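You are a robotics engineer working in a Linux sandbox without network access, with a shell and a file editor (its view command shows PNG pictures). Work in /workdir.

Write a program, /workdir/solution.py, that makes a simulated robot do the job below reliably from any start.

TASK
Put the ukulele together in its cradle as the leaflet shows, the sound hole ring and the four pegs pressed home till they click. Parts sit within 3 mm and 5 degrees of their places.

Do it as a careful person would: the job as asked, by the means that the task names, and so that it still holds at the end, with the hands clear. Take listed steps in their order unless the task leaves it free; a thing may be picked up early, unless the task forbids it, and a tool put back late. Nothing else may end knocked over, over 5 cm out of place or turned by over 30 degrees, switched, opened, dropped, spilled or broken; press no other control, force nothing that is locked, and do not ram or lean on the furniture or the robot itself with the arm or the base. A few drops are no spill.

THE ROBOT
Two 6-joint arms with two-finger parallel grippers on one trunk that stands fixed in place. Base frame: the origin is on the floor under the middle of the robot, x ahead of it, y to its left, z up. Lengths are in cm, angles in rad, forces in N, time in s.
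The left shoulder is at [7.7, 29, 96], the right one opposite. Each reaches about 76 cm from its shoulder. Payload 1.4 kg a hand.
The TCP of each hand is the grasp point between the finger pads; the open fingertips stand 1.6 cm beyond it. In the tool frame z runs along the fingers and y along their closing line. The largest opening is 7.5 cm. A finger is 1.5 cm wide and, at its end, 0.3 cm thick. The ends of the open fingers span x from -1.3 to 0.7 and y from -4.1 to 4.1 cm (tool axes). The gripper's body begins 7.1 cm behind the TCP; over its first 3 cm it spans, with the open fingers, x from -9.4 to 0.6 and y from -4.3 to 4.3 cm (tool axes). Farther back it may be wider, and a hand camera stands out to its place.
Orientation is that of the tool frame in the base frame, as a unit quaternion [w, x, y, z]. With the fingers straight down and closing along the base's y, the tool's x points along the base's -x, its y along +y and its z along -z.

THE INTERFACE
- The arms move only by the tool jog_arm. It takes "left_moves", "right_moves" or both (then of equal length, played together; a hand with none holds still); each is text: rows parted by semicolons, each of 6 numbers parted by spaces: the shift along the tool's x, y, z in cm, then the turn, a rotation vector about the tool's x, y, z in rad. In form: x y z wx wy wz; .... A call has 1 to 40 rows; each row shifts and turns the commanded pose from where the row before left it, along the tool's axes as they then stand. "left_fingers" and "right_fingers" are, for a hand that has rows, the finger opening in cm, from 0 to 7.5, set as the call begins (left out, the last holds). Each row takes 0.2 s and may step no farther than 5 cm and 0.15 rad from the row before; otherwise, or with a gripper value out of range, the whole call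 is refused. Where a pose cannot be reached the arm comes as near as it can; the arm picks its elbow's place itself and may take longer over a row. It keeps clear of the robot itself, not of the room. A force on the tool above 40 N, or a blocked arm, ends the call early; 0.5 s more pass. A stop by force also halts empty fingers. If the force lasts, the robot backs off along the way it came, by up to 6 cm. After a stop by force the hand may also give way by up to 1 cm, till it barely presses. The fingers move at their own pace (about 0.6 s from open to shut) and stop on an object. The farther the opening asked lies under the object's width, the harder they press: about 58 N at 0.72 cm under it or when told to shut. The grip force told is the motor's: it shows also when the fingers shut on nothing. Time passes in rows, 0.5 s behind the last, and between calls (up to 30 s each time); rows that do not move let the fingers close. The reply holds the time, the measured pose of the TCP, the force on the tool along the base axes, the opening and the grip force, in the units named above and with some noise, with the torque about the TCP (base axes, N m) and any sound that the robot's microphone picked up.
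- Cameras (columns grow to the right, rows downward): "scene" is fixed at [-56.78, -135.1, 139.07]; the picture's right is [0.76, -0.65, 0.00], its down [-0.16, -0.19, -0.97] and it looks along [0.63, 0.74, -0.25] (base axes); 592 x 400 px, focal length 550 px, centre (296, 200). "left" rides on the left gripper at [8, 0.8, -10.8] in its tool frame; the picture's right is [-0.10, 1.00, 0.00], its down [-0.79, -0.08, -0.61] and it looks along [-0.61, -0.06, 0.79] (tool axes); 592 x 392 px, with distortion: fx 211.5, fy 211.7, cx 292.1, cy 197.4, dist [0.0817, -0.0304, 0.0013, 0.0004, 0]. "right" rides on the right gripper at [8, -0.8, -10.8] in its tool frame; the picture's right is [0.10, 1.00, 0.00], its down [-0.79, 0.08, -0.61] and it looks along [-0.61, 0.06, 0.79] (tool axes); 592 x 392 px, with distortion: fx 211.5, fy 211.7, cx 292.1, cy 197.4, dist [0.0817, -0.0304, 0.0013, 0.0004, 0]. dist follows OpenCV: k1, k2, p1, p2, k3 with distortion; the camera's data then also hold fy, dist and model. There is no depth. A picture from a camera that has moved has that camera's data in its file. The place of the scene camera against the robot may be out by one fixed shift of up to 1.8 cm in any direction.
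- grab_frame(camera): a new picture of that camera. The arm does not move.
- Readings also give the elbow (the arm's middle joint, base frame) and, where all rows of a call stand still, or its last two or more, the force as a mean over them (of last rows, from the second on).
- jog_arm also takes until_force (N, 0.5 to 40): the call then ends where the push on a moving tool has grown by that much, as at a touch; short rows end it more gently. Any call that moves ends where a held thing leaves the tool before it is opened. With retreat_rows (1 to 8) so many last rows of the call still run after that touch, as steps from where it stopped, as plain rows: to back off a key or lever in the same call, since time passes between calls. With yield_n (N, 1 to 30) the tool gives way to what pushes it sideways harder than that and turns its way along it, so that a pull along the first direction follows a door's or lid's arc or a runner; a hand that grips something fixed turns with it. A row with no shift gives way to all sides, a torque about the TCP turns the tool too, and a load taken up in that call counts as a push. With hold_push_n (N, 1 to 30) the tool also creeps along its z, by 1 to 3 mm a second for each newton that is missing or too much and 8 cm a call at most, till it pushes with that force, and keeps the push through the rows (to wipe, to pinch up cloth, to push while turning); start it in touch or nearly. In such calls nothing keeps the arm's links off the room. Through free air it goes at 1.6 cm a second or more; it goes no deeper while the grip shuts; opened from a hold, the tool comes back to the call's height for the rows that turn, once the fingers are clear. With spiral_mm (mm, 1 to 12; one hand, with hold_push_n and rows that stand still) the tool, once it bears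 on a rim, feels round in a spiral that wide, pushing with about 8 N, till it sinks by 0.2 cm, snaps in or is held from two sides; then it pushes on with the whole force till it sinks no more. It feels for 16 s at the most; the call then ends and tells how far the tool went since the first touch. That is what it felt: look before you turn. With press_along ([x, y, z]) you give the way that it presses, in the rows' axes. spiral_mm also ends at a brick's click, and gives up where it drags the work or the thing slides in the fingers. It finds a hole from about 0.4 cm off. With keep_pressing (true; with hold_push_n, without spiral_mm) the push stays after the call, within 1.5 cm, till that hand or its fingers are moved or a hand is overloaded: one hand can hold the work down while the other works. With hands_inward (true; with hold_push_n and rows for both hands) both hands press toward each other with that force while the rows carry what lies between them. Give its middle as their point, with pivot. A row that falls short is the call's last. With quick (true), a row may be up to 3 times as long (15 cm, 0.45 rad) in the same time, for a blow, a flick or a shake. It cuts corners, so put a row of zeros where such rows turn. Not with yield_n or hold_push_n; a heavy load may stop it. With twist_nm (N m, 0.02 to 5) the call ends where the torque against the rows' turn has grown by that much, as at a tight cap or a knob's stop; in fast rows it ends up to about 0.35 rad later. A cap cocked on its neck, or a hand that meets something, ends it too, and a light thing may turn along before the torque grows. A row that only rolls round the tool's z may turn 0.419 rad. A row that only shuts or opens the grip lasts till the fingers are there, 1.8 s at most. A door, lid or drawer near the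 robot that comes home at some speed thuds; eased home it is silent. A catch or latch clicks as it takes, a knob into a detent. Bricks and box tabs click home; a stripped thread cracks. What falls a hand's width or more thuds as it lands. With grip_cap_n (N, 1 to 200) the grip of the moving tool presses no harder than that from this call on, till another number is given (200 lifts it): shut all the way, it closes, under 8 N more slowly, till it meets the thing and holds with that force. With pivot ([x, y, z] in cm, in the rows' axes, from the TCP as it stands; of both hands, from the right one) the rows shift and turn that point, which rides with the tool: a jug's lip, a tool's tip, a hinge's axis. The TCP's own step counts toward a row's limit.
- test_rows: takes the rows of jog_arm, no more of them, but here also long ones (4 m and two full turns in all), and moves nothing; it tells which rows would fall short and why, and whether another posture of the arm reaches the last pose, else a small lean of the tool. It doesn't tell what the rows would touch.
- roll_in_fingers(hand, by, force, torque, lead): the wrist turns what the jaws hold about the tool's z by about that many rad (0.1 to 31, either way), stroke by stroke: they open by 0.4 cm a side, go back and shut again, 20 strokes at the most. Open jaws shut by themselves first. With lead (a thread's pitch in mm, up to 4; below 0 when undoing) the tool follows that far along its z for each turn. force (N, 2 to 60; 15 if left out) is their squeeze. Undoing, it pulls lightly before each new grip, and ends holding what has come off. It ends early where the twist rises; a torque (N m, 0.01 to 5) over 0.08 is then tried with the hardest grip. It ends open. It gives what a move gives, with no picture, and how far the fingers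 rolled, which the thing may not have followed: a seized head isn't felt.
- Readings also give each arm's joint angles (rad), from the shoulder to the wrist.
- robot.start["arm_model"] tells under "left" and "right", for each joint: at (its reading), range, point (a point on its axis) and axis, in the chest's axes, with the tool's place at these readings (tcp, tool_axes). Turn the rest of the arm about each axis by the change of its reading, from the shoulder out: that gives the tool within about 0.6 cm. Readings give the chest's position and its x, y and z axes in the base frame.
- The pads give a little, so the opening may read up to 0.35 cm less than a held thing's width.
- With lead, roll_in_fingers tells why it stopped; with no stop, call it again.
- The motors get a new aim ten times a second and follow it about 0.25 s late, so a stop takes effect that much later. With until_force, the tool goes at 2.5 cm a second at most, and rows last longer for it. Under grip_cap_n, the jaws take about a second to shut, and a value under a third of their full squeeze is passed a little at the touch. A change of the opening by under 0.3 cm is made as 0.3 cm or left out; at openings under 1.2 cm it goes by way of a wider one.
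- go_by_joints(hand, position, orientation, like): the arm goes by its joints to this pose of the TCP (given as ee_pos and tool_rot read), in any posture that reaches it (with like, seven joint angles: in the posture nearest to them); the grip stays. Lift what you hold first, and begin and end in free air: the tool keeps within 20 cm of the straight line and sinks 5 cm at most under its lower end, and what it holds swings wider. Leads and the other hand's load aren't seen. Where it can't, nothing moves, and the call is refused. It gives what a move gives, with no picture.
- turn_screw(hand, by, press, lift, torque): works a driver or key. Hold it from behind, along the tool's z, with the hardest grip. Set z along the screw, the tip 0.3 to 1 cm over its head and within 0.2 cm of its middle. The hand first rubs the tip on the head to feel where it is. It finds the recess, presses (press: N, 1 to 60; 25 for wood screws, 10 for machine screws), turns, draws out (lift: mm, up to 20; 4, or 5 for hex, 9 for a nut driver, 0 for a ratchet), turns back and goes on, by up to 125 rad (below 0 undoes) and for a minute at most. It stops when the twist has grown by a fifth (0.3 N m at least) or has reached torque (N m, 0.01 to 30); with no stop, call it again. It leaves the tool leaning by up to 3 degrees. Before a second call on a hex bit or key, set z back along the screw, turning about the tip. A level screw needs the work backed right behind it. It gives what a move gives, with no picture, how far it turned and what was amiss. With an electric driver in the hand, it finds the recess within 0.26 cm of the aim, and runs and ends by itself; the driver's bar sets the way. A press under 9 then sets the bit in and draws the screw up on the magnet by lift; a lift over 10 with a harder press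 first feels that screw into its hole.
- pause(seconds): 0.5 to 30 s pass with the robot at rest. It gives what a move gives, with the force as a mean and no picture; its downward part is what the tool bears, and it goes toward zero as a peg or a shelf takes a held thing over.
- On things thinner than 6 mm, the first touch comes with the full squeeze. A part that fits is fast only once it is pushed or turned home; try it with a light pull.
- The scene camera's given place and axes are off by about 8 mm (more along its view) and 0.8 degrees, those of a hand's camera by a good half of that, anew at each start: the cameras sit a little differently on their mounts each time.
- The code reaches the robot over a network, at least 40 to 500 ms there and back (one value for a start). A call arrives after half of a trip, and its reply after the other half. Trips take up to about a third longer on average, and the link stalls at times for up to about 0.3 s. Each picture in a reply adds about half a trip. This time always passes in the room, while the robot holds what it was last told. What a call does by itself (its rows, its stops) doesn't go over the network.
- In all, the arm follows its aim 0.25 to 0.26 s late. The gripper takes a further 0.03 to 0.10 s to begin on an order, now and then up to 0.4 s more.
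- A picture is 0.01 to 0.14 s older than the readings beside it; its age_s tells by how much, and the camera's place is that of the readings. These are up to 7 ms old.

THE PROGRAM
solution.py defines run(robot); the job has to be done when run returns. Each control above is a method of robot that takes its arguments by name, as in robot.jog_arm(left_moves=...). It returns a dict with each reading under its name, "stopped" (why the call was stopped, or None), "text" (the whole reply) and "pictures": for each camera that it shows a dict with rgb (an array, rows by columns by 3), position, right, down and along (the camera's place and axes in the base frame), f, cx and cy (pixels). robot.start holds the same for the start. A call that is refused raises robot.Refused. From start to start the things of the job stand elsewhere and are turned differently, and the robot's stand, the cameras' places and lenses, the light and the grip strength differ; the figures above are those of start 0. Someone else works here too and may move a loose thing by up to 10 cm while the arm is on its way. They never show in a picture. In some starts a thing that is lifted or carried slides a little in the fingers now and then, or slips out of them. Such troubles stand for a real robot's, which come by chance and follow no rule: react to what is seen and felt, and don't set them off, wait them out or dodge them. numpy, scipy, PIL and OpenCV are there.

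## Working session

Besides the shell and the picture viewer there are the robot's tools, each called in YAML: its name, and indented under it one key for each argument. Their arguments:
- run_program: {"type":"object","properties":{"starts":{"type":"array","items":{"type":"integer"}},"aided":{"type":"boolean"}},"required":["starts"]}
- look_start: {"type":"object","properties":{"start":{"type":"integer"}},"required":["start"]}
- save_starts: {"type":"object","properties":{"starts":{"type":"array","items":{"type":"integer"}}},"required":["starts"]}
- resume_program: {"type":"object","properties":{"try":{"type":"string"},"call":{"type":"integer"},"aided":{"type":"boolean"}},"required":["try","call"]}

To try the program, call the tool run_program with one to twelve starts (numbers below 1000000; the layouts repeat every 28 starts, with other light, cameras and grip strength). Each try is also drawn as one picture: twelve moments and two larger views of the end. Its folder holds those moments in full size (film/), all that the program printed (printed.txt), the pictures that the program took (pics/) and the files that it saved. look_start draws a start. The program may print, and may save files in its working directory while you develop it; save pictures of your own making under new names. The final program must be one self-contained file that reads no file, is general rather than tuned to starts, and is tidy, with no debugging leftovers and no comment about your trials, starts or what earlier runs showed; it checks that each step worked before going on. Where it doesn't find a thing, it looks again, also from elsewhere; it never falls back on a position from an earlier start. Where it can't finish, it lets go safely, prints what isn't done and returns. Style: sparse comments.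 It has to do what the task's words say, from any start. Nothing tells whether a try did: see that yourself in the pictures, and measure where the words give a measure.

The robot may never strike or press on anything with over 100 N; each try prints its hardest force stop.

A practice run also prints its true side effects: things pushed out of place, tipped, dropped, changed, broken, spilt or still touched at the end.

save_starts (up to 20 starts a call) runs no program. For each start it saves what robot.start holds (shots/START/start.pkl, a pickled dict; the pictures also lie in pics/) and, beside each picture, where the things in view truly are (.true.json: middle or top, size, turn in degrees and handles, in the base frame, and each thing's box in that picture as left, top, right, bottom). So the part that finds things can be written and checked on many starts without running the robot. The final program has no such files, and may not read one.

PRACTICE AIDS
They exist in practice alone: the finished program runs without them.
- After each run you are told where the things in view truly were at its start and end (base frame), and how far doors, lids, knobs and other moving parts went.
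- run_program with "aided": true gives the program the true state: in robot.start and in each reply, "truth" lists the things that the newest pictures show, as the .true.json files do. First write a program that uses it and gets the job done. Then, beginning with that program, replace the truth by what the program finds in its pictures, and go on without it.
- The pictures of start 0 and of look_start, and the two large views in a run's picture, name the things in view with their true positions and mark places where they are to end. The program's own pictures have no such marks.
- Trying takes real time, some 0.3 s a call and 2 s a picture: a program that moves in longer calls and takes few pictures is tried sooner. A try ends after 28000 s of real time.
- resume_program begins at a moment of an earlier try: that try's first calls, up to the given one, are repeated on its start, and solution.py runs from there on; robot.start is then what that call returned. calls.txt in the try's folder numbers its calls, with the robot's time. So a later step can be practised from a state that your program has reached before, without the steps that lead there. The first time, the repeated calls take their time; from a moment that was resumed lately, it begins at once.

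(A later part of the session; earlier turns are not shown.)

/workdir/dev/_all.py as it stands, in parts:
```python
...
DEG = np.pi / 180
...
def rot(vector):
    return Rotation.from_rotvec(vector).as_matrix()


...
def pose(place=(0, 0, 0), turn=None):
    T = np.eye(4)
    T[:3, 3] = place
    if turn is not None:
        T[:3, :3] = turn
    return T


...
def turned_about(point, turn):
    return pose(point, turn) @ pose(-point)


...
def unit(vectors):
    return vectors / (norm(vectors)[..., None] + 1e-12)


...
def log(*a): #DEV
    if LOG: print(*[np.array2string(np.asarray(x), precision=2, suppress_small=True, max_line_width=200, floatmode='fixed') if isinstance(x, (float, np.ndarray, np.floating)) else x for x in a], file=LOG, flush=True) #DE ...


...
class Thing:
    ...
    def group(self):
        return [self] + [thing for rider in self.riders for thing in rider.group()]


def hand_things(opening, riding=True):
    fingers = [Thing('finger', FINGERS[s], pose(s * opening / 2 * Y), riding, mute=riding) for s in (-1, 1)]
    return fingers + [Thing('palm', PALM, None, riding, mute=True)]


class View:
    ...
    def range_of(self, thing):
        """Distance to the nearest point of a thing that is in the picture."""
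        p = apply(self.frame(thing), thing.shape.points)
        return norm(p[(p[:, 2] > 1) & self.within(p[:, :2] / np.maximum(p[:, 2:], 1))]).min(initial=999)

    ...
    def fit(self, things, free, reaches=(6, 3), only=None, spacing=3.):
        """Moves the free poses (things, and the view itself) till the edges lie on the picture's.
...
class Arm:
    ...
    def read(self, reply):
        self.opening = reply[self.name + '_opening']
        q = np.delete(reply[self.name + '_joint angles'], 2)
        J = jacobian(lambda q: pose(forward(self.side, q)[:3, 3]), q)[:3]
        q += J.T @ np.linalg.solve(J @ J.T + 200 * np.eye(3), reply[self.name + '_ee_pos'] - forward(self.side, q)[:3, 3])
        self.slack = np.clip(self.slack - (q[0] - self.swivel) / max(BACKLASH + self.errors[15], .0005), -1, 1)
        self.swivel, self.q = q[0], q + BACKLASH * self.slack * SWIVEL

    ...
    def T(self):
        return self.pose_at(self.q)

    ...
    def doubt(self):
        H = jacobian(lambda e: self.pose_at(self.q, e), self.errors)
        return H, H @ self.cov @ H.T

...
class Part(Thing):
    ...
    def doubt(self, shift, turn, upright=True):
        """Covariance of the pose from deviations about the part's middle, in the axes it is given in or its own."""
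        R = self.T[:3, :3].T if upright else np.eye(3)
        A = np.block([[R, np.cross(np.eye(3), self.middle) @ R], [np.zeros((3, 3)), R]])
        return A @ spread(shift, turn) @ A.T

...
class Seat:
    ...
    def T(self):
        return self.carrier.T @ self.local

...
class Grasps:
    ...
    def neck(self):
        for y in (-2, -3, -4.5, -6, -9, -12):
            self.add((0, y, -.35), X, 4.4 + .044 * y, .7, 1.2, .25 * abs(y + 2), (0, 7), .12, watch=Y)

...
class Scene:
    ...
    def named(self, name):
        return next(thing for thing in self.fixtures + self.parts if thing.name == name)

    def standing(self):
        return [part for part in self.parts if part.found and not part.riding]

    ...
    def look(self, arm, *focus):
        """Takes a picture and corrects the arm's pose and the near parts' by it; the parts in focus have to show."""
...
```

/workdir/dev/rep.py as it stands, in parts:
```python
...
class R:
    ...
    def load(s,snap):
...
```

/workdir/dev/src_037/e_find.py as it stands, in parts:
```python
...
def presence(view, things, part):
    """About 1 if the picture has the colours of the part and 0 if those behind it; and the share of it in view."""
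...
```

```bash
cd /workdir/dev; for s in 5 3; do grep -A1 "^CONFIRM nut" ../runs/039_start$s/log.txt | grep snap | tr '\n' ' '; echo; done; cat crop.py mont.py rep.py; cat src/c_vision.py
```

```text
  snap 46   snap 48   snap 50   snap 52 
  snap 50   snap 52   snap 154   snap 156   snap 167   snap 169   snap 176   snap 178 
"""crop.py run kind snap... : raw + overlay crops around a part"""
import sys,numpy as np,cv2
from rep import *
run,kind=sys.argv[1:3]; r=R(run); tiles=[]
for sn in map(int,sys.argv[3:]):
    job,arm,v,d=r.load(sn)
    ps=[p for p in job.parts if p.name==kind]; p=min(ps,key=lambda p:(not p.riding,v.range_of(p)))
    c=S.apply(v.frame(p),p.middle); px=v.pixels(c[:2]/c[2]).astype(int); h=int(__import__('os').environ.get('H',60))
    o=cv2.imread(r.d+'/o%03d.jpg'%sn); raw=v.rgb[...,::-1].clip(0,255)
    raw=(255*(raw/255)**.7).astype(np.uint8)
    a=cv2.resize(cv2.getRectSubPix(raw,(2*h,2*h),tuple(map(float,px))),(360,360),interpolation=cv2.INTER_CUBIC)
    b=cv2.resize(cv2.getRectSubPix(o,(4*h,4*h),tuple(map(float,2*px+.5))),(360,360),interpolation=cv2.INTER_CUBIC)
    cv2.putText(a,str(sn),(5,20),0,.7,(0,255,255),2); tiles.append(np.vstack([a,b]))
cv2.imwrite('/tmp/c.jpg',np.hstack(tiles))
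import sys, cv2, numpy as np
def mont(files, out, cols=3, scale=1.0, labels=None):
    ims=[cv2.imread(f) if isinstance(f,str) else f for f in files]
    ims=[cv2.resize(i,None,fx=scale,fy=scale,interpolation=cv2.INTER_CUBIC if scale>1 else cv2.INTER_AREA) for i in ims]
    h=max(i.shape[0] for i in ims); w=max(i.shape[1] for i in ims)
    rows=(len(ims)+cols-1)//cols
    M=np.zeros((rows*h,cols*w,3),np.uint8)
    for k,i in enumerate(ims):
        r,c=divmod(k,cols); M[r*h:r*h+i.shape[0],c*w:c*w+i.shape[1]]=i
        l=labels[k] if labels else str(k)
        cv2.putText(M,l,(c*w+4,r*h+16),cv2.FONT_HERSHEY_SIMPLEX,0.5,(0,255,255),1)
    cv2.imwrite(out,M)
if __name__=='__main__':
    mont(sys.argv[4:],sys.argv[1],int(sys.argv[2]),float(sys.argv[3]),[f.split('/')[-1][:-4] for f in sys.argv[4:]])
def crop(f,x0,y0,x1,y1,s): return cv2.resize(cv2.imread(f)[y0:y1,x0:x1],None,fx=s,fy=s,interpolation=cv2.INTER_CUBIC)
"""offline replay of one picture of a run"""
import pickle,glob,json,os,sys,numpy as np,cv2,build,viz
from PIL import Image
S=build.module()
class R:
    def __init__(s,run):
        s.d='/workdir/runs/'+run; s.D=pickle.load(open(s.d+'/dumps.pkl','rb'))
        s.pics=sorted([f for f in glob.glob(s.d+'/pics/*.png') if not os.path.basename(f).startswith('000')],key=lambda f:int(os.path.basename(f).split('_')[0]))
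    def index(s,snap): return max(i for i,d in enumerate(s.D) if d['snap']==snap)
    def load(s,snap):
        i=s.index(snap); d=s.D[i]; f=s.pics[i]; p=json.load(open(f[:-4]+'.json')); p=dict(p.get('camera',p)) if isinstance(p.get('camera'),dict) else p
        p['rgb']=np.array(Image.open(f).convert('RGB'))
        if 'cx' not in p: print(p.keys())
        v=S.View(p,d['T'],d['mount']); v.cov=d['cov']; v.opening=d['opening']
        job=S.Job.__new__(S.Job); S.Arm.__init__=lambda a,r,n:vars(a).update(name=n,held=None,opening=d['opening'],mismatches=0); S.Job.__init__(job,None)
        job.table.T=d['table']; arm=job.arms[d['arm']=='right']
        for q,(T,cov,found,riding,flat,seat) in zip(job.parts+[job.body],d['parts']):
            q.T,q.cov,q.found,q.riding,q.flat=T,cov,found,riding,flat
            if seat is not None:
                q.seat=job.seats[seat]; q.seat.part=q
                if seat: q.seat.carrier.riders.append(q)
            if riding and norm3(q)<15 and (arm.held is None): arm.held=q
        job.picture=lambda a:v; arm.learn=lambda *a:None; S.Arm.T=property(lambda a:v.T)
        S.snap=lambda *a:None
        return job,arm,v,d
def norm3(q): return np.linalg.norm(q.T[:3,3])
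# ---------------------------------------------------------------- seeing

def tones(rgb):
    r, g, b = np.moveaxis(np.maximum(rgb, 0) + 6, -1, 0)
    return np.stack([np.log(r + g + b), (r - b) / (r + b), (r - g) / (r + g)], -1)


def unlikeness(rgb):
    """For each material, how little each pixel looks like it."""
    rgb = cv2.GaussianBlur(rgb, (0, 0), .6)
    blue = rgb[(tones(rgb)[..., 1] < -.08) & (rgb.sum(2) > 120)]
    gain = COLOURS[FELT] / np.median(blue, 0) if len(blue) > 3000 else 1
    seen, known = tones(rgb * gain).astype(np.float32), tones(.9 * COLOURS).astype(np.float32)
    width = np.float32([.3, .06, .035]) + np.float32([0, .25, .25]) * abs(known)
    width[FELT, 0], width[WOOD, 0], width[BONE, 0] = .5, .45, .2
    return np.array([np.minimum((((seen - k) / w) ** 2).sum(2), 9) for k, w in zip(known, width)])


class Thing:
    """A shape at a pose in the world or, while it rides with a hand, in that hand's tool frame."""

    def __init__(self, name, shape, T=None, riding=False, mute=False):
        self.name, self.shape, self.riding, self.mute = name, shape, riding, mute
        self.T = np.eye(4) if T is None else T
        self.cov, self.riders = None, []

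    def move_to(self, T):
        for rider in self.riders:
            rider.move_to(T @ inv(self.T) @ rider.T)
        self.T = T

    def group(self):
        return [self] + [thing for rider in self.riders for thing in rider.group()]


def hand_things(opening, riding=True):
    fingers = [Thing('finger', FINGERS[s], pose(s * opening / 2 * Y), riding, mute=riding) for s in (-1, 1)]
    return fingers + [Thing('palm', PALM, None, riding, mute=True)]


class View:
    """A picture, with the pose of the tool in the world and of the camera on the tool."""

    def __init__(self, picture, T, mount):
        self.rgb = picture['rgb'].astype(np.float32)
        self.f = np.array([picture['f'], picture.get('fy', picture['f'])])
        self.centre = np.array([picture['cx'], picture['cy']])
        self.dist = picture.get('dist', np.zeros(5))
        self.T, self.mount, self.cov, self.cost = T, mount, None, unlikeness(self.rgb)

    def move_to(self, T):
        self.T = T

    def frame(self, thing):
        """From the thing's axes to the camera's."""
        return inv(self.mount if thing.riding else self.T @ self.mount) @ thing.T

    def range_of(self, thing):
        """Distance to the nearest point of a thing that is in the picture."""
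        p = apply(self.frame(thing), thing.shape.points)
        return norm(p[(p[:, 2] > 1) & self.within(p[:, :2] / np.maximum(p[:, 2:], 1))]).min(initial=999)

    def pixels(self, u):
        k1, k2, p1, p2, k3 = self.dist
        x, y = u[..., 0], u[..., 1]
        r = np.minimum(x * x + y * y, 3.2)
        bent = np.stack([x * k + 2 * p1 * x * y + p2 * (r + 2 * x * x), y * k + p1 * (r + 2 * y * y) + 2 * p2 * x * y], -1)
        return bent * self.f + self.centre

    def within(self, u, margin=3):
        p = self.pixels(u)
        return ((p > margin) & (p < np.array(self.rgb.shape[1::-1]) - 1 - margin)).all(-1)

    def colours(self, u):
        return cv2.remap(self.rgb, self.pixels(u).astype(np.float32), None, cv2.INTER_CUBIC, borderMode=cv2.BORDER_REPLICATE)

    def cast(self, things, u):
        """Depth, thing number, material and expected colour along rays of the camera."""
        rays = np.c_[u, np.ones(len(u))]
        depth, owner = np.full(len(u), np.inf), np.full(len(u), -1)
        material, upward = np.full(len(u), ROOM), np.ones(len(u))
        up = (self.T @ self.mount)[2, :3]
        for k, thing in enumerate(things):
            F = self.frame(thing)
            d, face = thing.shape.cast(inv(F)[:3, 3], rays @ F[:3, :3])
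            hit = d < depth
            depth[hit], owner[hit], material[hit] = d[hit], k, thing.shape.materials[face[hit]]
            upward[hit] = thing.shape.normals[face[hit]] @ F[:3, :3].T @ up
        return depth, owner, material, COLOURS[material] * (.56 + .44 * np.maximum(upward, -.3))[:, None]

    def outline(self, things, spacing=3., only=None, fine=True):
        """Points on the edges that should show, with the step in colour expected across each."""
        found = []
        for k, thing in enumerate(things):
            if thing.mute or (only is not None and thing not in only):
                continue
            F, edges = self.frame(thing), thing.shape.edges
            facing = (edges[:, 2:] * (inv(F)[:3, 3] - edges[:, :1])).sum(2) > 0
            index = np.flatnonzero(np.where(thing.shape.sharp, facing.any(1), facing[:, 0] != facing[:, 1])[:None if fine else thing.shape.bold])
            a, b = apply(F, edges[index, 0]), apply(F, edges[index, 1])
            pieces = np.ceil(norm(b - a) / 2).astype(int)
            e = np.repeat(np.arange(len(a)), pieces)
            start = (np.arange(len(e)) - np.repeat(np.cumsum(pieces) - pieces, pieces)) / pieces[e]
            p = a[e] + start[:, None] * (b - a)[e]
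            q = p + (b - a)[e] / pieces[e, None]
            length = norm(p[:, :2] / np.maximum(p[:, 2:], 1) - q[:, :2] / np.maximum(q[:, 2:], 1)) * self.f[0]
            length *= (np.minimum(p[:, 2], q[:, 2]) > 2) & (norm(p[:, :2] + q[:, :2]) < 1.9 * (p[:, 2] + q[:, 2]))
            total = np.r_[0, np.cumsum(length)]
            at = np.arange(spacing / 2, total[-1], spacing * (2 if norm(thing.shape.high - thing.shape.low) > 60 else 1))
            i = np.searchsorted(total, at) - 1
            share = start[i] + (at - total[i]) / length[i] / pieces[e[i]]
            e = e[i]
            found.append(np.c_[np.full(len(e), k), index[e], share, a[e] + share[:, None] * (b - a)[e], (b - a)[e]])
        found = np.concatenate(found) if found else np.zeros((0, 9))
        found = found[self.within(found[:, 3:5] / found[:, 5:6])]
        owner, point, along = found[:, 0].astype(int), found[:, 3:6], found[:, 6:]
        u = point[:, :2] / point[:, 2:]
        across = unit((along[:, :2] - u * along[:, 2:])[:, ::-1] * (1, -1))
        offset = across * .15 / self.f[0]
        depth, hit, material, colour = (v.reshape(2, len(u), *v.shape[1:]) for v in self.cast(things, np.r_[u - offset, u + offset]))
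        change, ahead = colour[1] - colour[0], point[:, 2] - depth
        keep = (ahead.max(0) < .02 * point[:, 2]) & ((hit == owner) & (ahead > -.04 * point[:, 2])).any(0) & (norm(change) > 24)
        trust = np.where(material[0] == material[1], .4, 1.) * np.where((material == ROOM).any(0), .4, 1.)
        return dict(owner=owner[keep], edge=found[keep, 1].astype(int), share=found[keep, 2], point=point[keep], u=u[keep],
                    across=across[keep], change=change[keep], trust=trust[keep])

    def profiles(self, line, reach):
        """How well the picture shows the expected step, at half pixels across each edge point."""
        s = np.arange(-reach - 1, reach + 1.25, .5)
        u = line['u'][:, None] + s[:, None] * line['across'][:, None] / self.f[0]
        side = line['across'][:, None, ::-1] * (1, -1) * .8 / self.f[0]
        colour = (self.colours(u - side) + self.colours(u) + self.colours(u + side)) / 3
        slope = (colour[:, 4:] - colour[:, :-4]) / 2
        size = norm(line['change'])[:, None]
        alike = np.maximum((slope * line['change'][:, None]).sum(2) / size, 0)
        return s[2:-2], alike / size * 6 * (alike / (norm(slope) + 1e-6)) ** 2 * self.within(u[:, 2:-2], 1)

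    def matches(self, line, reach):
        """Offsets and strengths of the likeliest places of each edge point."""
        s, response = self.profiles(line, reach)
        before, here, after = response[:, :-2], response[:, 1:-1], response[:, 2:]
        peak = (here > before) & (here >= after) & (here > .15)
        place = s[1:-1] + .25 * (before - after) / np.minimum(before - 2 * here + after, -1e-6)
        best = np.argsort(-here * peak, 1)[:, :4]
        strength = np.minimum(np.take_along_axis(here * peak, best, 1), 1.2) ** 1.5
        return np.where(strength > 0, np.take_along_axis(place, best, 1), 0), strength

    def slopes(self, things, line, point, free):
        """Pixels across each edge point for a unit of each free pose's shift and turn."""
        u = point[:, :2] / point[:, 2:]
        g = np.c_[line['across'], -(line['across'] * u).sum(1)] * self.f[0] / point[:, 2:]
        riding = np.array([t.riding for t in things])[line['owner']]
        blocks = []
        for body in free:
            F = inv(self.mount) if body is self else self.frame(body)
            local = g @ F[:3, :3]
            acts = -1. * ~riding if body is self else np.array([t in body.group() for t in things])[line['owner']]
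            blocks.append(np.c_[local, np.cross(apply(inv(F), point), local)] * acts[:, None])
        return np.concatenate(blocks, 1)

    def fit(self, things, free, reaches=(6, 3), only=None, spacing=3.):
        """Moves the free poses (things, and the view itself) till the edges lie on the picture's.

        Returns for each thing the share of its edge points that the picture bears out, and their number.
        """
        prior = [body.T for body in free]
        firmness = np.zeros((6 * len(free), 6 * len(free)))
        for k, body in enumerate(free):
            firmness[6 * k:6 * k + 6, 6 * k:6 * k + 6] = np.linalg.inv(body.cov)
        for reach in reaches:
            line = self.outline(things, spacing * (1.6 if reach > 8 else 1), only, reach < 4)
            if len(line['u']) < 6:
                return {thing: (0., 0) for thing in things}
            place, strength = self.matches(line, reach)
            J = self.slopes(things, line, line['point'], free)
            off = np.concatenate([gap(T, body.T) for T, body in zip(prior, free)])
            d = np.zeros(len(off))
            for width in np.r_[np.geomspace(reach / 2, max(reach / 8, .7), 6), max(reach / 8, .7)]:
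                rest = place - (J @ d)[:, None]
                w = strength * np.exp(-.5 * (rest / width) ** 2)
                w *= line['trust'][:, None] / (w.sum(1, keepdims=True) + .25) / (1 + width ** 2 / 2)
                H = (J.T * w.sum(1)) @ J + firmness
                d = np.linalg.solve(H, J.T @ (w * place).sum(1) - firmness @ off)
            for k, body in enumerate(free):
                body.move_to(body.T @ step(d[6 * k:6 * k + 6]))
        cov = np.linalg.inv(H)
        for k, body in enumerate(free):
            body.cov = cov[6 * k:6 * k + 6, 6 * k:6 * k + 6]
        met = ((abs(place - (J @ d)[:, None]) < 1.2) & (strength > .12)).any(1) * line['trust']
        count = np.bincount(line['owner'], line['trust'], len(things))
        share = np.bincount(line['owner'], met, len(things)) / np.maximum(count, 1e-6)
        return dict(zip(things, zip(share, count)))
```

```bash
cd /workdir/dev; H=30 python crop.py 039_start5 nut 46 48 50 52; cp /tmp/c.jpg /tmp/c1.jpg; H=30 python crop.py 039_start3 nut 50 52 154 156; python -c "
import cv2,numpy as np
cv2.imwrite('/tmp/c.jpg',np.vstack([cv2.imread('/tmp/c1.jpg'),cv2.imread('/tmp/c.jpg')]))"; grep "^CONFIRM nut" ../runs/039_start3/log.txt | sed 's/  */ /g' | cut -c1-150
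```

```text
CONFIRM nut 0.91 41 0.89 0.94 [ 0.51 0.00 -0.86] 21.92 [ 0.03 -0.07 -0.08 7.79] [-7.67 0.85 -1.00] T[48.5, -23.0, 80.8] y-95.0 t0 T[48.8, -19.1, 78.7]
CONFIRM nut 0.98 44 0.78 0.94 [ 0.82 0.08 -0.57] 13.75 [ 0.01 -0.07 -0.02 5.47] [-5.43 -0.18 -0.59] T[48.5, -23.0, 80.8] y-95.0 t0 T[48.8, -19.1, 78.7
CONFIRM nut 0.92 54 0.85 0.97 [ 0.27 0.13 -0.95] 15.90 [-0.27 -0.01 -0.06 2.31] [-1.91 -1.13 -0.62] T[47.7, -23.2, 80.8] y-96.0 t0 T[48.3, -19.3, 78.7
CONFIRM nut 0.96 35 0.85 0.98 [ 0.83 -0.01 -0.56] 17.76 [-0.28 -0.03 -0.01 4.80] [-4.65 1.20 -0.16] T[47.7, -23.2, 80.8] y-96.0 t0 T[48.3, -19.3, 78.7
CONFIRM nut 0.92 62 0.85 0.92 [ 0.22 0.05 -0.97] 21.38 [ 0.03 -0.06 -0.09 9.01] [-8.84 -1.70 -0.36] T[48.1, -23.2, 80.8] y-95.0 t0 T[48.4, -19.3, 78.7
CONFIRM nut 0.72 24 0.95 0.86 [ 0.93 0.19 -0.32] 16.54 [ 0.02 -0.05 -0.06 8.58] [-8.57 -0.28 -0.21] T[48.1, -23.2, 80.8] y-95.0 t0 T[48.4, -19.3, 78.7
CONFIRM nut 0.78 84 0.89 1.00 [ 0.45 0.03 -0.89] 13.03 [-0.16 -0.07 0.25 6.84] [-6.02 3.24 0.33] T[48.1, -23.2, 80.8] y-95.0 t0 T[48.4, -19.3, 78.7] y
CONFIRM nut 0.80 38 0.87 0.92 [ 0.86 0.19 -0.47] 15.59 [-0.05 -0.08 0.05 6.38] [-6.10 1.85 0.36] T[48.1, -23.2, 80.8] y-95.0 t0 T[48.4, -19.3, 78.7] yTraceback (most recent call last):
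  File "/workdir/dev/crop.py", line 6, in <module>
    job,arm,v,d=r.load(sn)
                ~~~~~~^^^^
  File "/workdir/dev/rep.py", line 11, in load
    i=s.index(snap); d=s.D[i]; f=s.pics[i]; p=json.load(open(f[:-4]+'.json')); p=dict(p.get('camera',p)) if isinstance(p.get('camera'),dict) else p
  File "/workdir/dev/rep.py", line 9, in index
    def index(s,snap): return max(i for i,d in enumerate(s.D) if d['snap']==snap)
                              ~~~^^^^^^^^^^^^^^^^^^^^^^^^^^^^^^^^^^^^^^^^^^^^^^^^
ValueError: max() iterable argument is empty
Traceback (most recent call last):
  File "/workdir/dev/crop.py", line 6, in <module>
    job,arm,v,d=r.load(sn)
                ~~~~~~^^^^
  File "/workdir/dev/rep.py", line 11, in load
    i=s.index(snap); d=s.D[i]; f=s.pics[i]; p=json.load(open(f[:-4]+'.json')); p=dict(p.get('camera',p)) if isinstance(p.get('camera'),dict) else p
  File "/workdir/dev/rep.py", line 9, in index
    def index(s,snap): return max(i for i,d in enumerate(s.D) if d['snap']==snap)
                              ~~~^^^^^^^^^^^^^^^^^^^^^^^^^^^^^^^^^^^^^^^^^^^^^^^^
ValueError: max() iterable argument is empty
```

View /tmp/c.jpg

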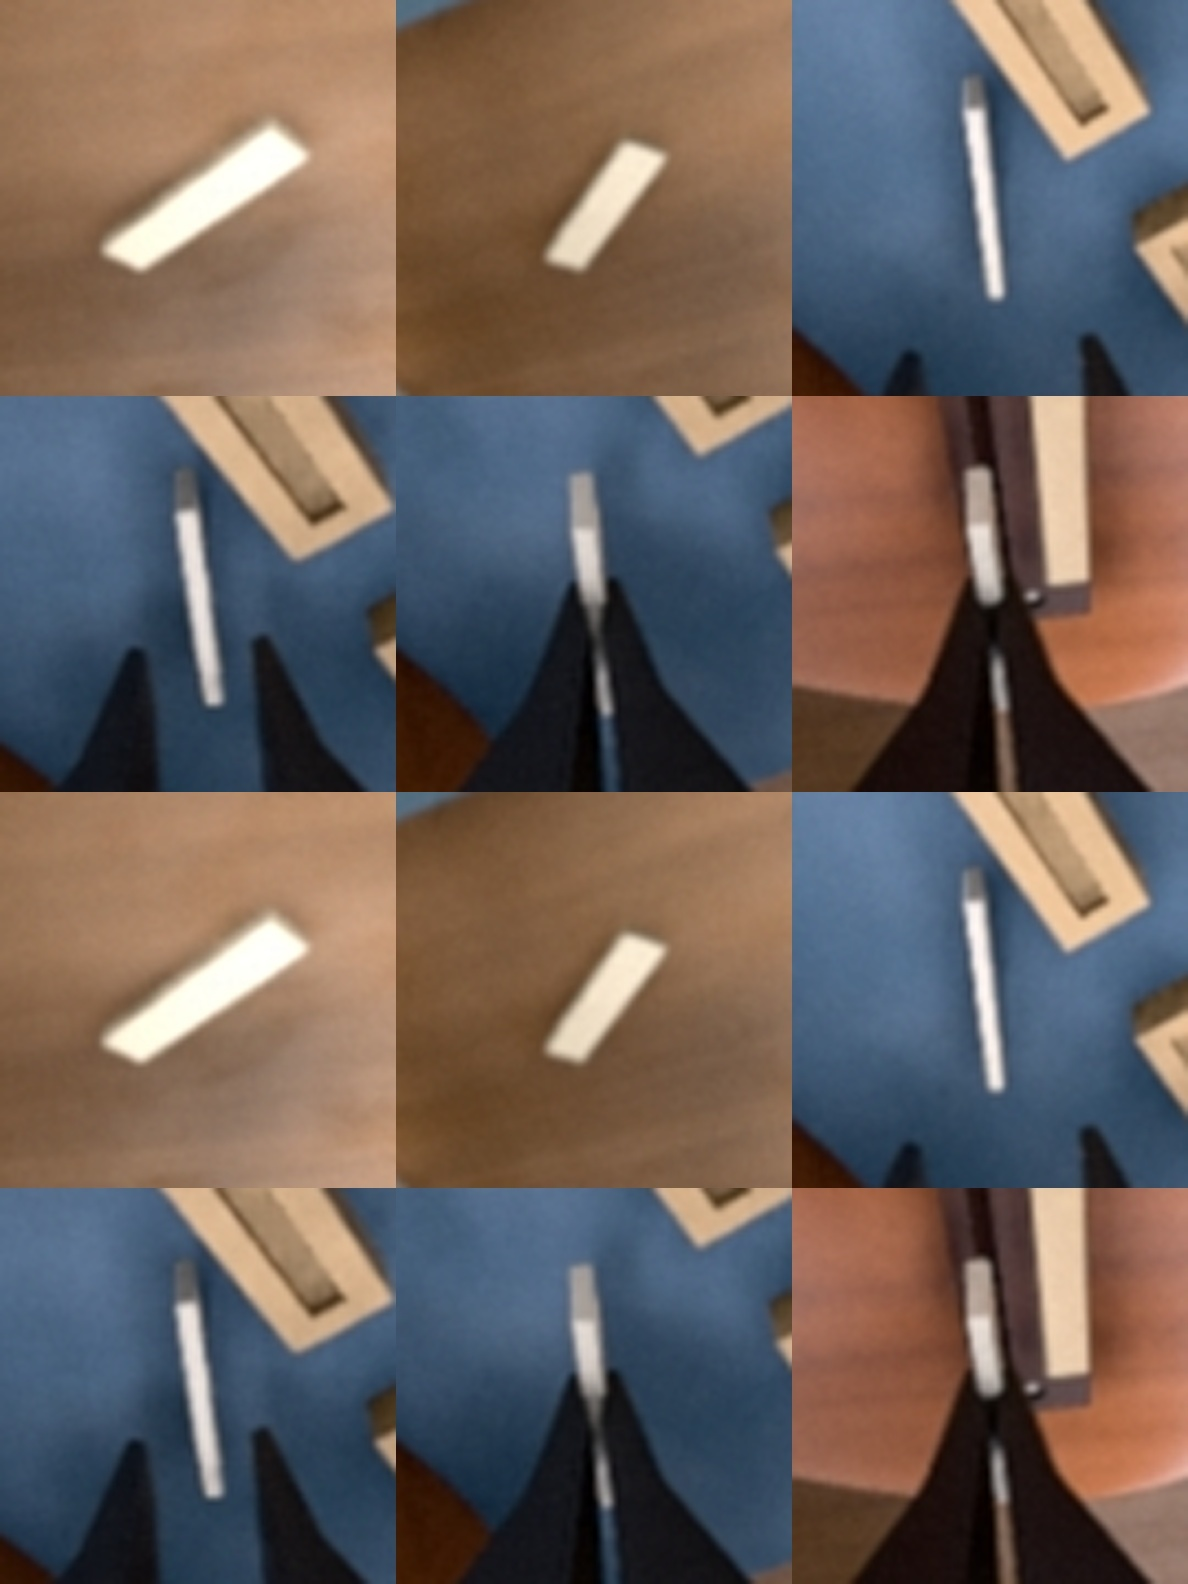

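```bash
cd /workdir/dev; H=30 python crop.py 039_start5 nut 45 47 49 51; cp /tmp/c.jpg /tmp/c1.jpg; H=30 python crop.py 039_start3 nut 49 51 166 168; python -c "
import cv2,numpy as np
cv2.imwrite('/tmp/c.jpg',np.vstack([cv2.imread('/tmp/c1.jpg')[:360],cv2.imread('/tmp/c.jpg')[:360]]))"
```

```text
(no output)
```

View /tmp/c.jpg

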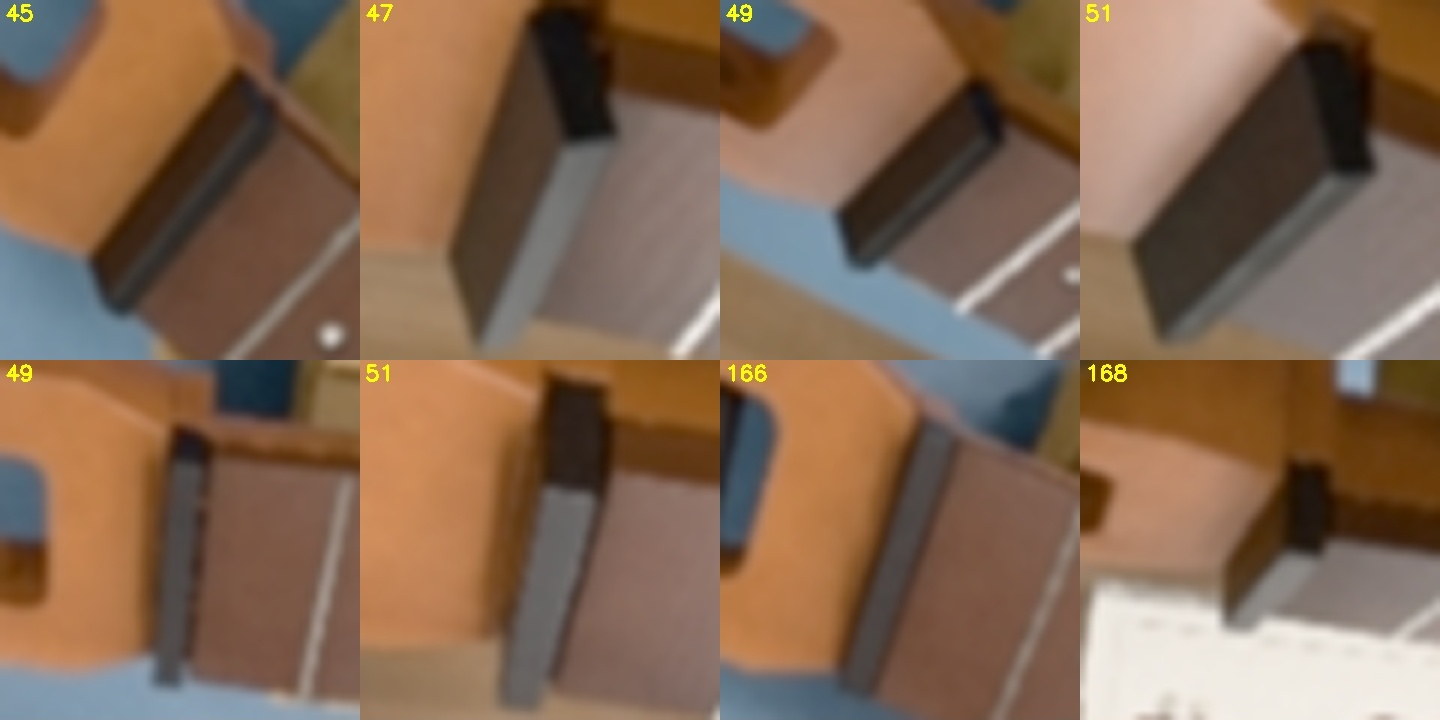

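```bash
cd /workdir/dev; sed -n '/^def presence/,/^def /p;/^def agreement/,/^def /p' src/e_find.py; cat > t26.py <<'E'
from rep import *
import re
globals().update({k:v for k,v in vars(S).items() if k[:2]!='__' and k!='R'})
for run in ('039_start5','039_start3','039_start18','039_start11'):
    r=R(run); L=open(r.d+'/log.txt').read().split('\n')
    for i,l in enumerate(L):
        if l.startswith('CONFIRM nut'):
            sn=int(L[i+1].split()[1])-1; tilt=re.search(r' t(\d+)',l).group(1)
            job,arm,v,d=r.load(sn); p=job.named('nut'); seat=job.seats[2]; p.mute=True; p.found=True
            if p not in job.neck.riders: job.neck.riders.append(p)
            try: job.look(arm,job.neck)
            except Trouble: continue
            p.mute=False; job.neck.riders.remove(p); things=job.fixtures+job.standing()+hand_things(v.opening); out=[]
            for H in (np.eye(4),pose((0,.02,.24))@turned_about(.55*Z,rot(-23*DEG*X))):
                p.T=seat.T@H; p.cov=p.doubt((.25,.05,.05),(1.5,.5,1.),False)
                sh,c=v.fit(things,[p],(4,2,2),[p],1.5)[p]; th,_=presence(v,things,p)
                out.append((sh,th,c))
            print(run,sn,'t',tilt,'rng %.0f'%v.range_of(p),np.round(unit(p.place-(v.T@v.mount)[:3,3]),2),' '.join('%.2f %.2f %3d |'%o for o in out),'%.2f %.2f'%(out[1][0]-out[0][0],out[1][1]-out[0][1]),flush=True)
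E
python t26.py
```

```text
def agreement(result, things):
    count = sum(result[t][1] for t in things)
    return sum(result[t][0] * result[t][1] for t in things) / max(count, 1e-6), count


def unexplained(view, things, thin):
def presence(view, things, part):
    """About 1 if the picture has the colours of the part and 0 if those behind it; and the share of it in view."""
    corners = apply(view.frame(part), part.shape.edges[:, 0])
    u = np.clip(corners[:, :2] / np.maximum(corners[:, 2:], 1), -1.8, 1.8)
    grid = np.stack(np.meshgrid(*np.linspace(u.min(0) - .035, u.max(0) + .035, 80).T), -1)
    u, inside = grid.reshape(-1, 2), view.within(grid, 1).ravel()
    front, covered, _, colour = view.cast([part], u)
    back, _, material, behind = view.cast([t for t in things if t is not part], u)
    shown, seen = inside & (front < back + .05) & (covered == 0), view.colours(grid).reshape(-1, 3).clip(0)
    around = inside & (covered < 0) & ~np.isin(material, (HAND, ROOM, DARK))
    if shown.sum() < 5 or around.sum() < 20:
        return 0., 0.
    gain = np.median((seen[around] + 5) / (behind[around] + 5), 0)
    gain = np.sqrt(gain * gain.mean())
    wanted, found = (np.log((c + 25) / (behind[shown] + 25)) for c in (colour[shown], seen[shown] / gain))
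    return (wanted * found).sum() / ((wanted ** 2).sum() + .01), shown.sum() / (covered == 0).sum()
039_start5 45 t 23 rng 21 [ 0.36  0.24 -0.9 ] 0.63 0.99  76 | 0.96 0.98  71 | 0.33 -0.00
039_start5 47 t 23 rng 12 [ 0.84  0.16 -0.52] 0.38 0.95  66 | 0.86 0.85  88 | 0.49 -0.10
039_start5 49 t 23 rng 18 [ 0.59  0.36 -0.73] 0.95 1.10  55 | 0.99 1.12  59 | 0.04 0.02
039_start5 51 t 23 rng 11 [ 0.78  0.35 -0.52] 0.62 1.08  60 | 0.95 1.13  76 | 0.32 0.05
039_start3 49 t 0 rng 20 [ 0.51 -0.   -0.86] 0.62 0.92  66 | 0.87 0.79  67 | 0.25 -0.13
039_start3 51 t 0 rng 12 [ 0.82  0.09 -0.56] 0.92 0.79  60 | 0.71 0.69  83 | -0.21 -0.09
039_start3 153 t 0 rng 15 [ 0.28  0.12 -0.95] 0.77 0.82  69 | 0.69 0.74  94 | -0.08 -0.08
039_start3 155 t 0 rng 16 [ 0.84 -0.   -0.55] 0.69 0.86  58 | 0.57 0.70  55 | -0.12 -0.16
039_start3 166 t 0 rng 20 [ 0.22  0.05 -0.97] 0.74 0.84  82 | 0.92 0.76  74 | 0.18 -0.07
039_start3 168 t 0 rng 14 [ 0.93  0.2  -0.31] 0.76 0.95  36 | 0.54 0.73  50 | -0.22 -0.21
039_start3 175 t 0 rng 12 [ 0.45  0.04 -0.89] 0.94 0.88  85 | 0.82 0.83 113 | -0.12 -0.05
039_start3 177 t 0 rng 14 [ 0.87  0.2  -0.46] 0.76 0.88  42 | 0.54 0.71  62 | -0.21 -0.17
039_start18 94 t 25 rng 13 [ 0.28  0.03 -0.96] 0.58 0.95 117 | 0.97 0.93 108 | 0.39 -0.02
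039_start18 96 t 25 rng 15 [ 0.85  0.16 -0.51] 0.54 1.01  46 | 0.79 0.96  67 | 0.25 -0.05
039_start18 98 t 25 rng 13 [ 0.52  0.08 -0.85] 0.59 0.91 108 | 0.98 0.95 101 | 0.39 0.04
039_start18 100 t 25 rng 16 [ 0.91  0.2  -0.36] 0.84 0.95  35 | 0.61 0.82  48 | -0.22 -0.13
039_start18 109 t 0 rng 14 [ 0.23  0.06 -0.97] 0.60 0.89 116 | 0.76 0.77 105 | 0.16 -0.12
039_start18 111 t 0 rng 14 [ 0.85  0.27 -0.45] 0.61 0.95  49 | 0.53 0.76  63 | -0.09 -0.19
039_start11 70 t 22 rng 22 [ 0.33  0.23 -0.92] 0.64 1.08  73 | 0.97 1.08  69 | 0.33 -0.01
039_start11 72 t 22 rng 13 [ 0.85  0.14 -0.5 ] 0.48 1.01  59 | 0.86 0.91  73 | 0.38 -0.11
039_start11 74 t 22 rng 13 [ 0.52 -0.6  -0.6 ] 0.92 1.04  70 | 0.96 1.01  71 | 0.04 -0.02
039_start11 76 t 22 rng 17 [ 0.9  -0.24 -0.36] 0.77 1.02  37 | 0.85 0.94  40 | 0.08 -0.07
039_start11 79 t 27 rng 16 [ 0.49  0.14 -0.86] 0.60 1.04  91 | 1.00 1.08  83 | 0.40 0.04
039_start11 81 t 27 rng 18 [ 0.88  0.14 -0.45] 0.75 1.05  41 | 0.71 0.93  51 | -0.04 -0.12
039_start11 83 t 27 rng 15 [ 0.31  0.19 -0.93] 0.62 1.05  97 | 1.00 1.10  89 | 0.38 0.05
039_start11 85 t 27 rng 17 [ 0.81  0.11 -0.58] 0.55 1.04  33 | 0.91 0.98  63 | 0.36 -0.06
039_start11 149 t 0 rng 13 [ 0.47 -0.62 -0.63] 1.00 1.03  67 | 0.73 1.03  68 | -0.27 -0.00
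039_start11 151 t 0 rng 17 [ 0.93 -0.18 -0.31] 0.94 0.88  32 | 0.58 0.79  38 | -0.37 -0.08
039_start11 154 t 0 rng 13 [ 0.39  0.09 -0.91] 0.96 0.98  80 | 0.74 0.81 105 | -0.22 -0.17
039_start11 156 t 0 rng 18 [ 0.8   0.32 -0.51] 0.85 1.07  39 | 0.54 0.78  52 | -0.31 -0.29
```

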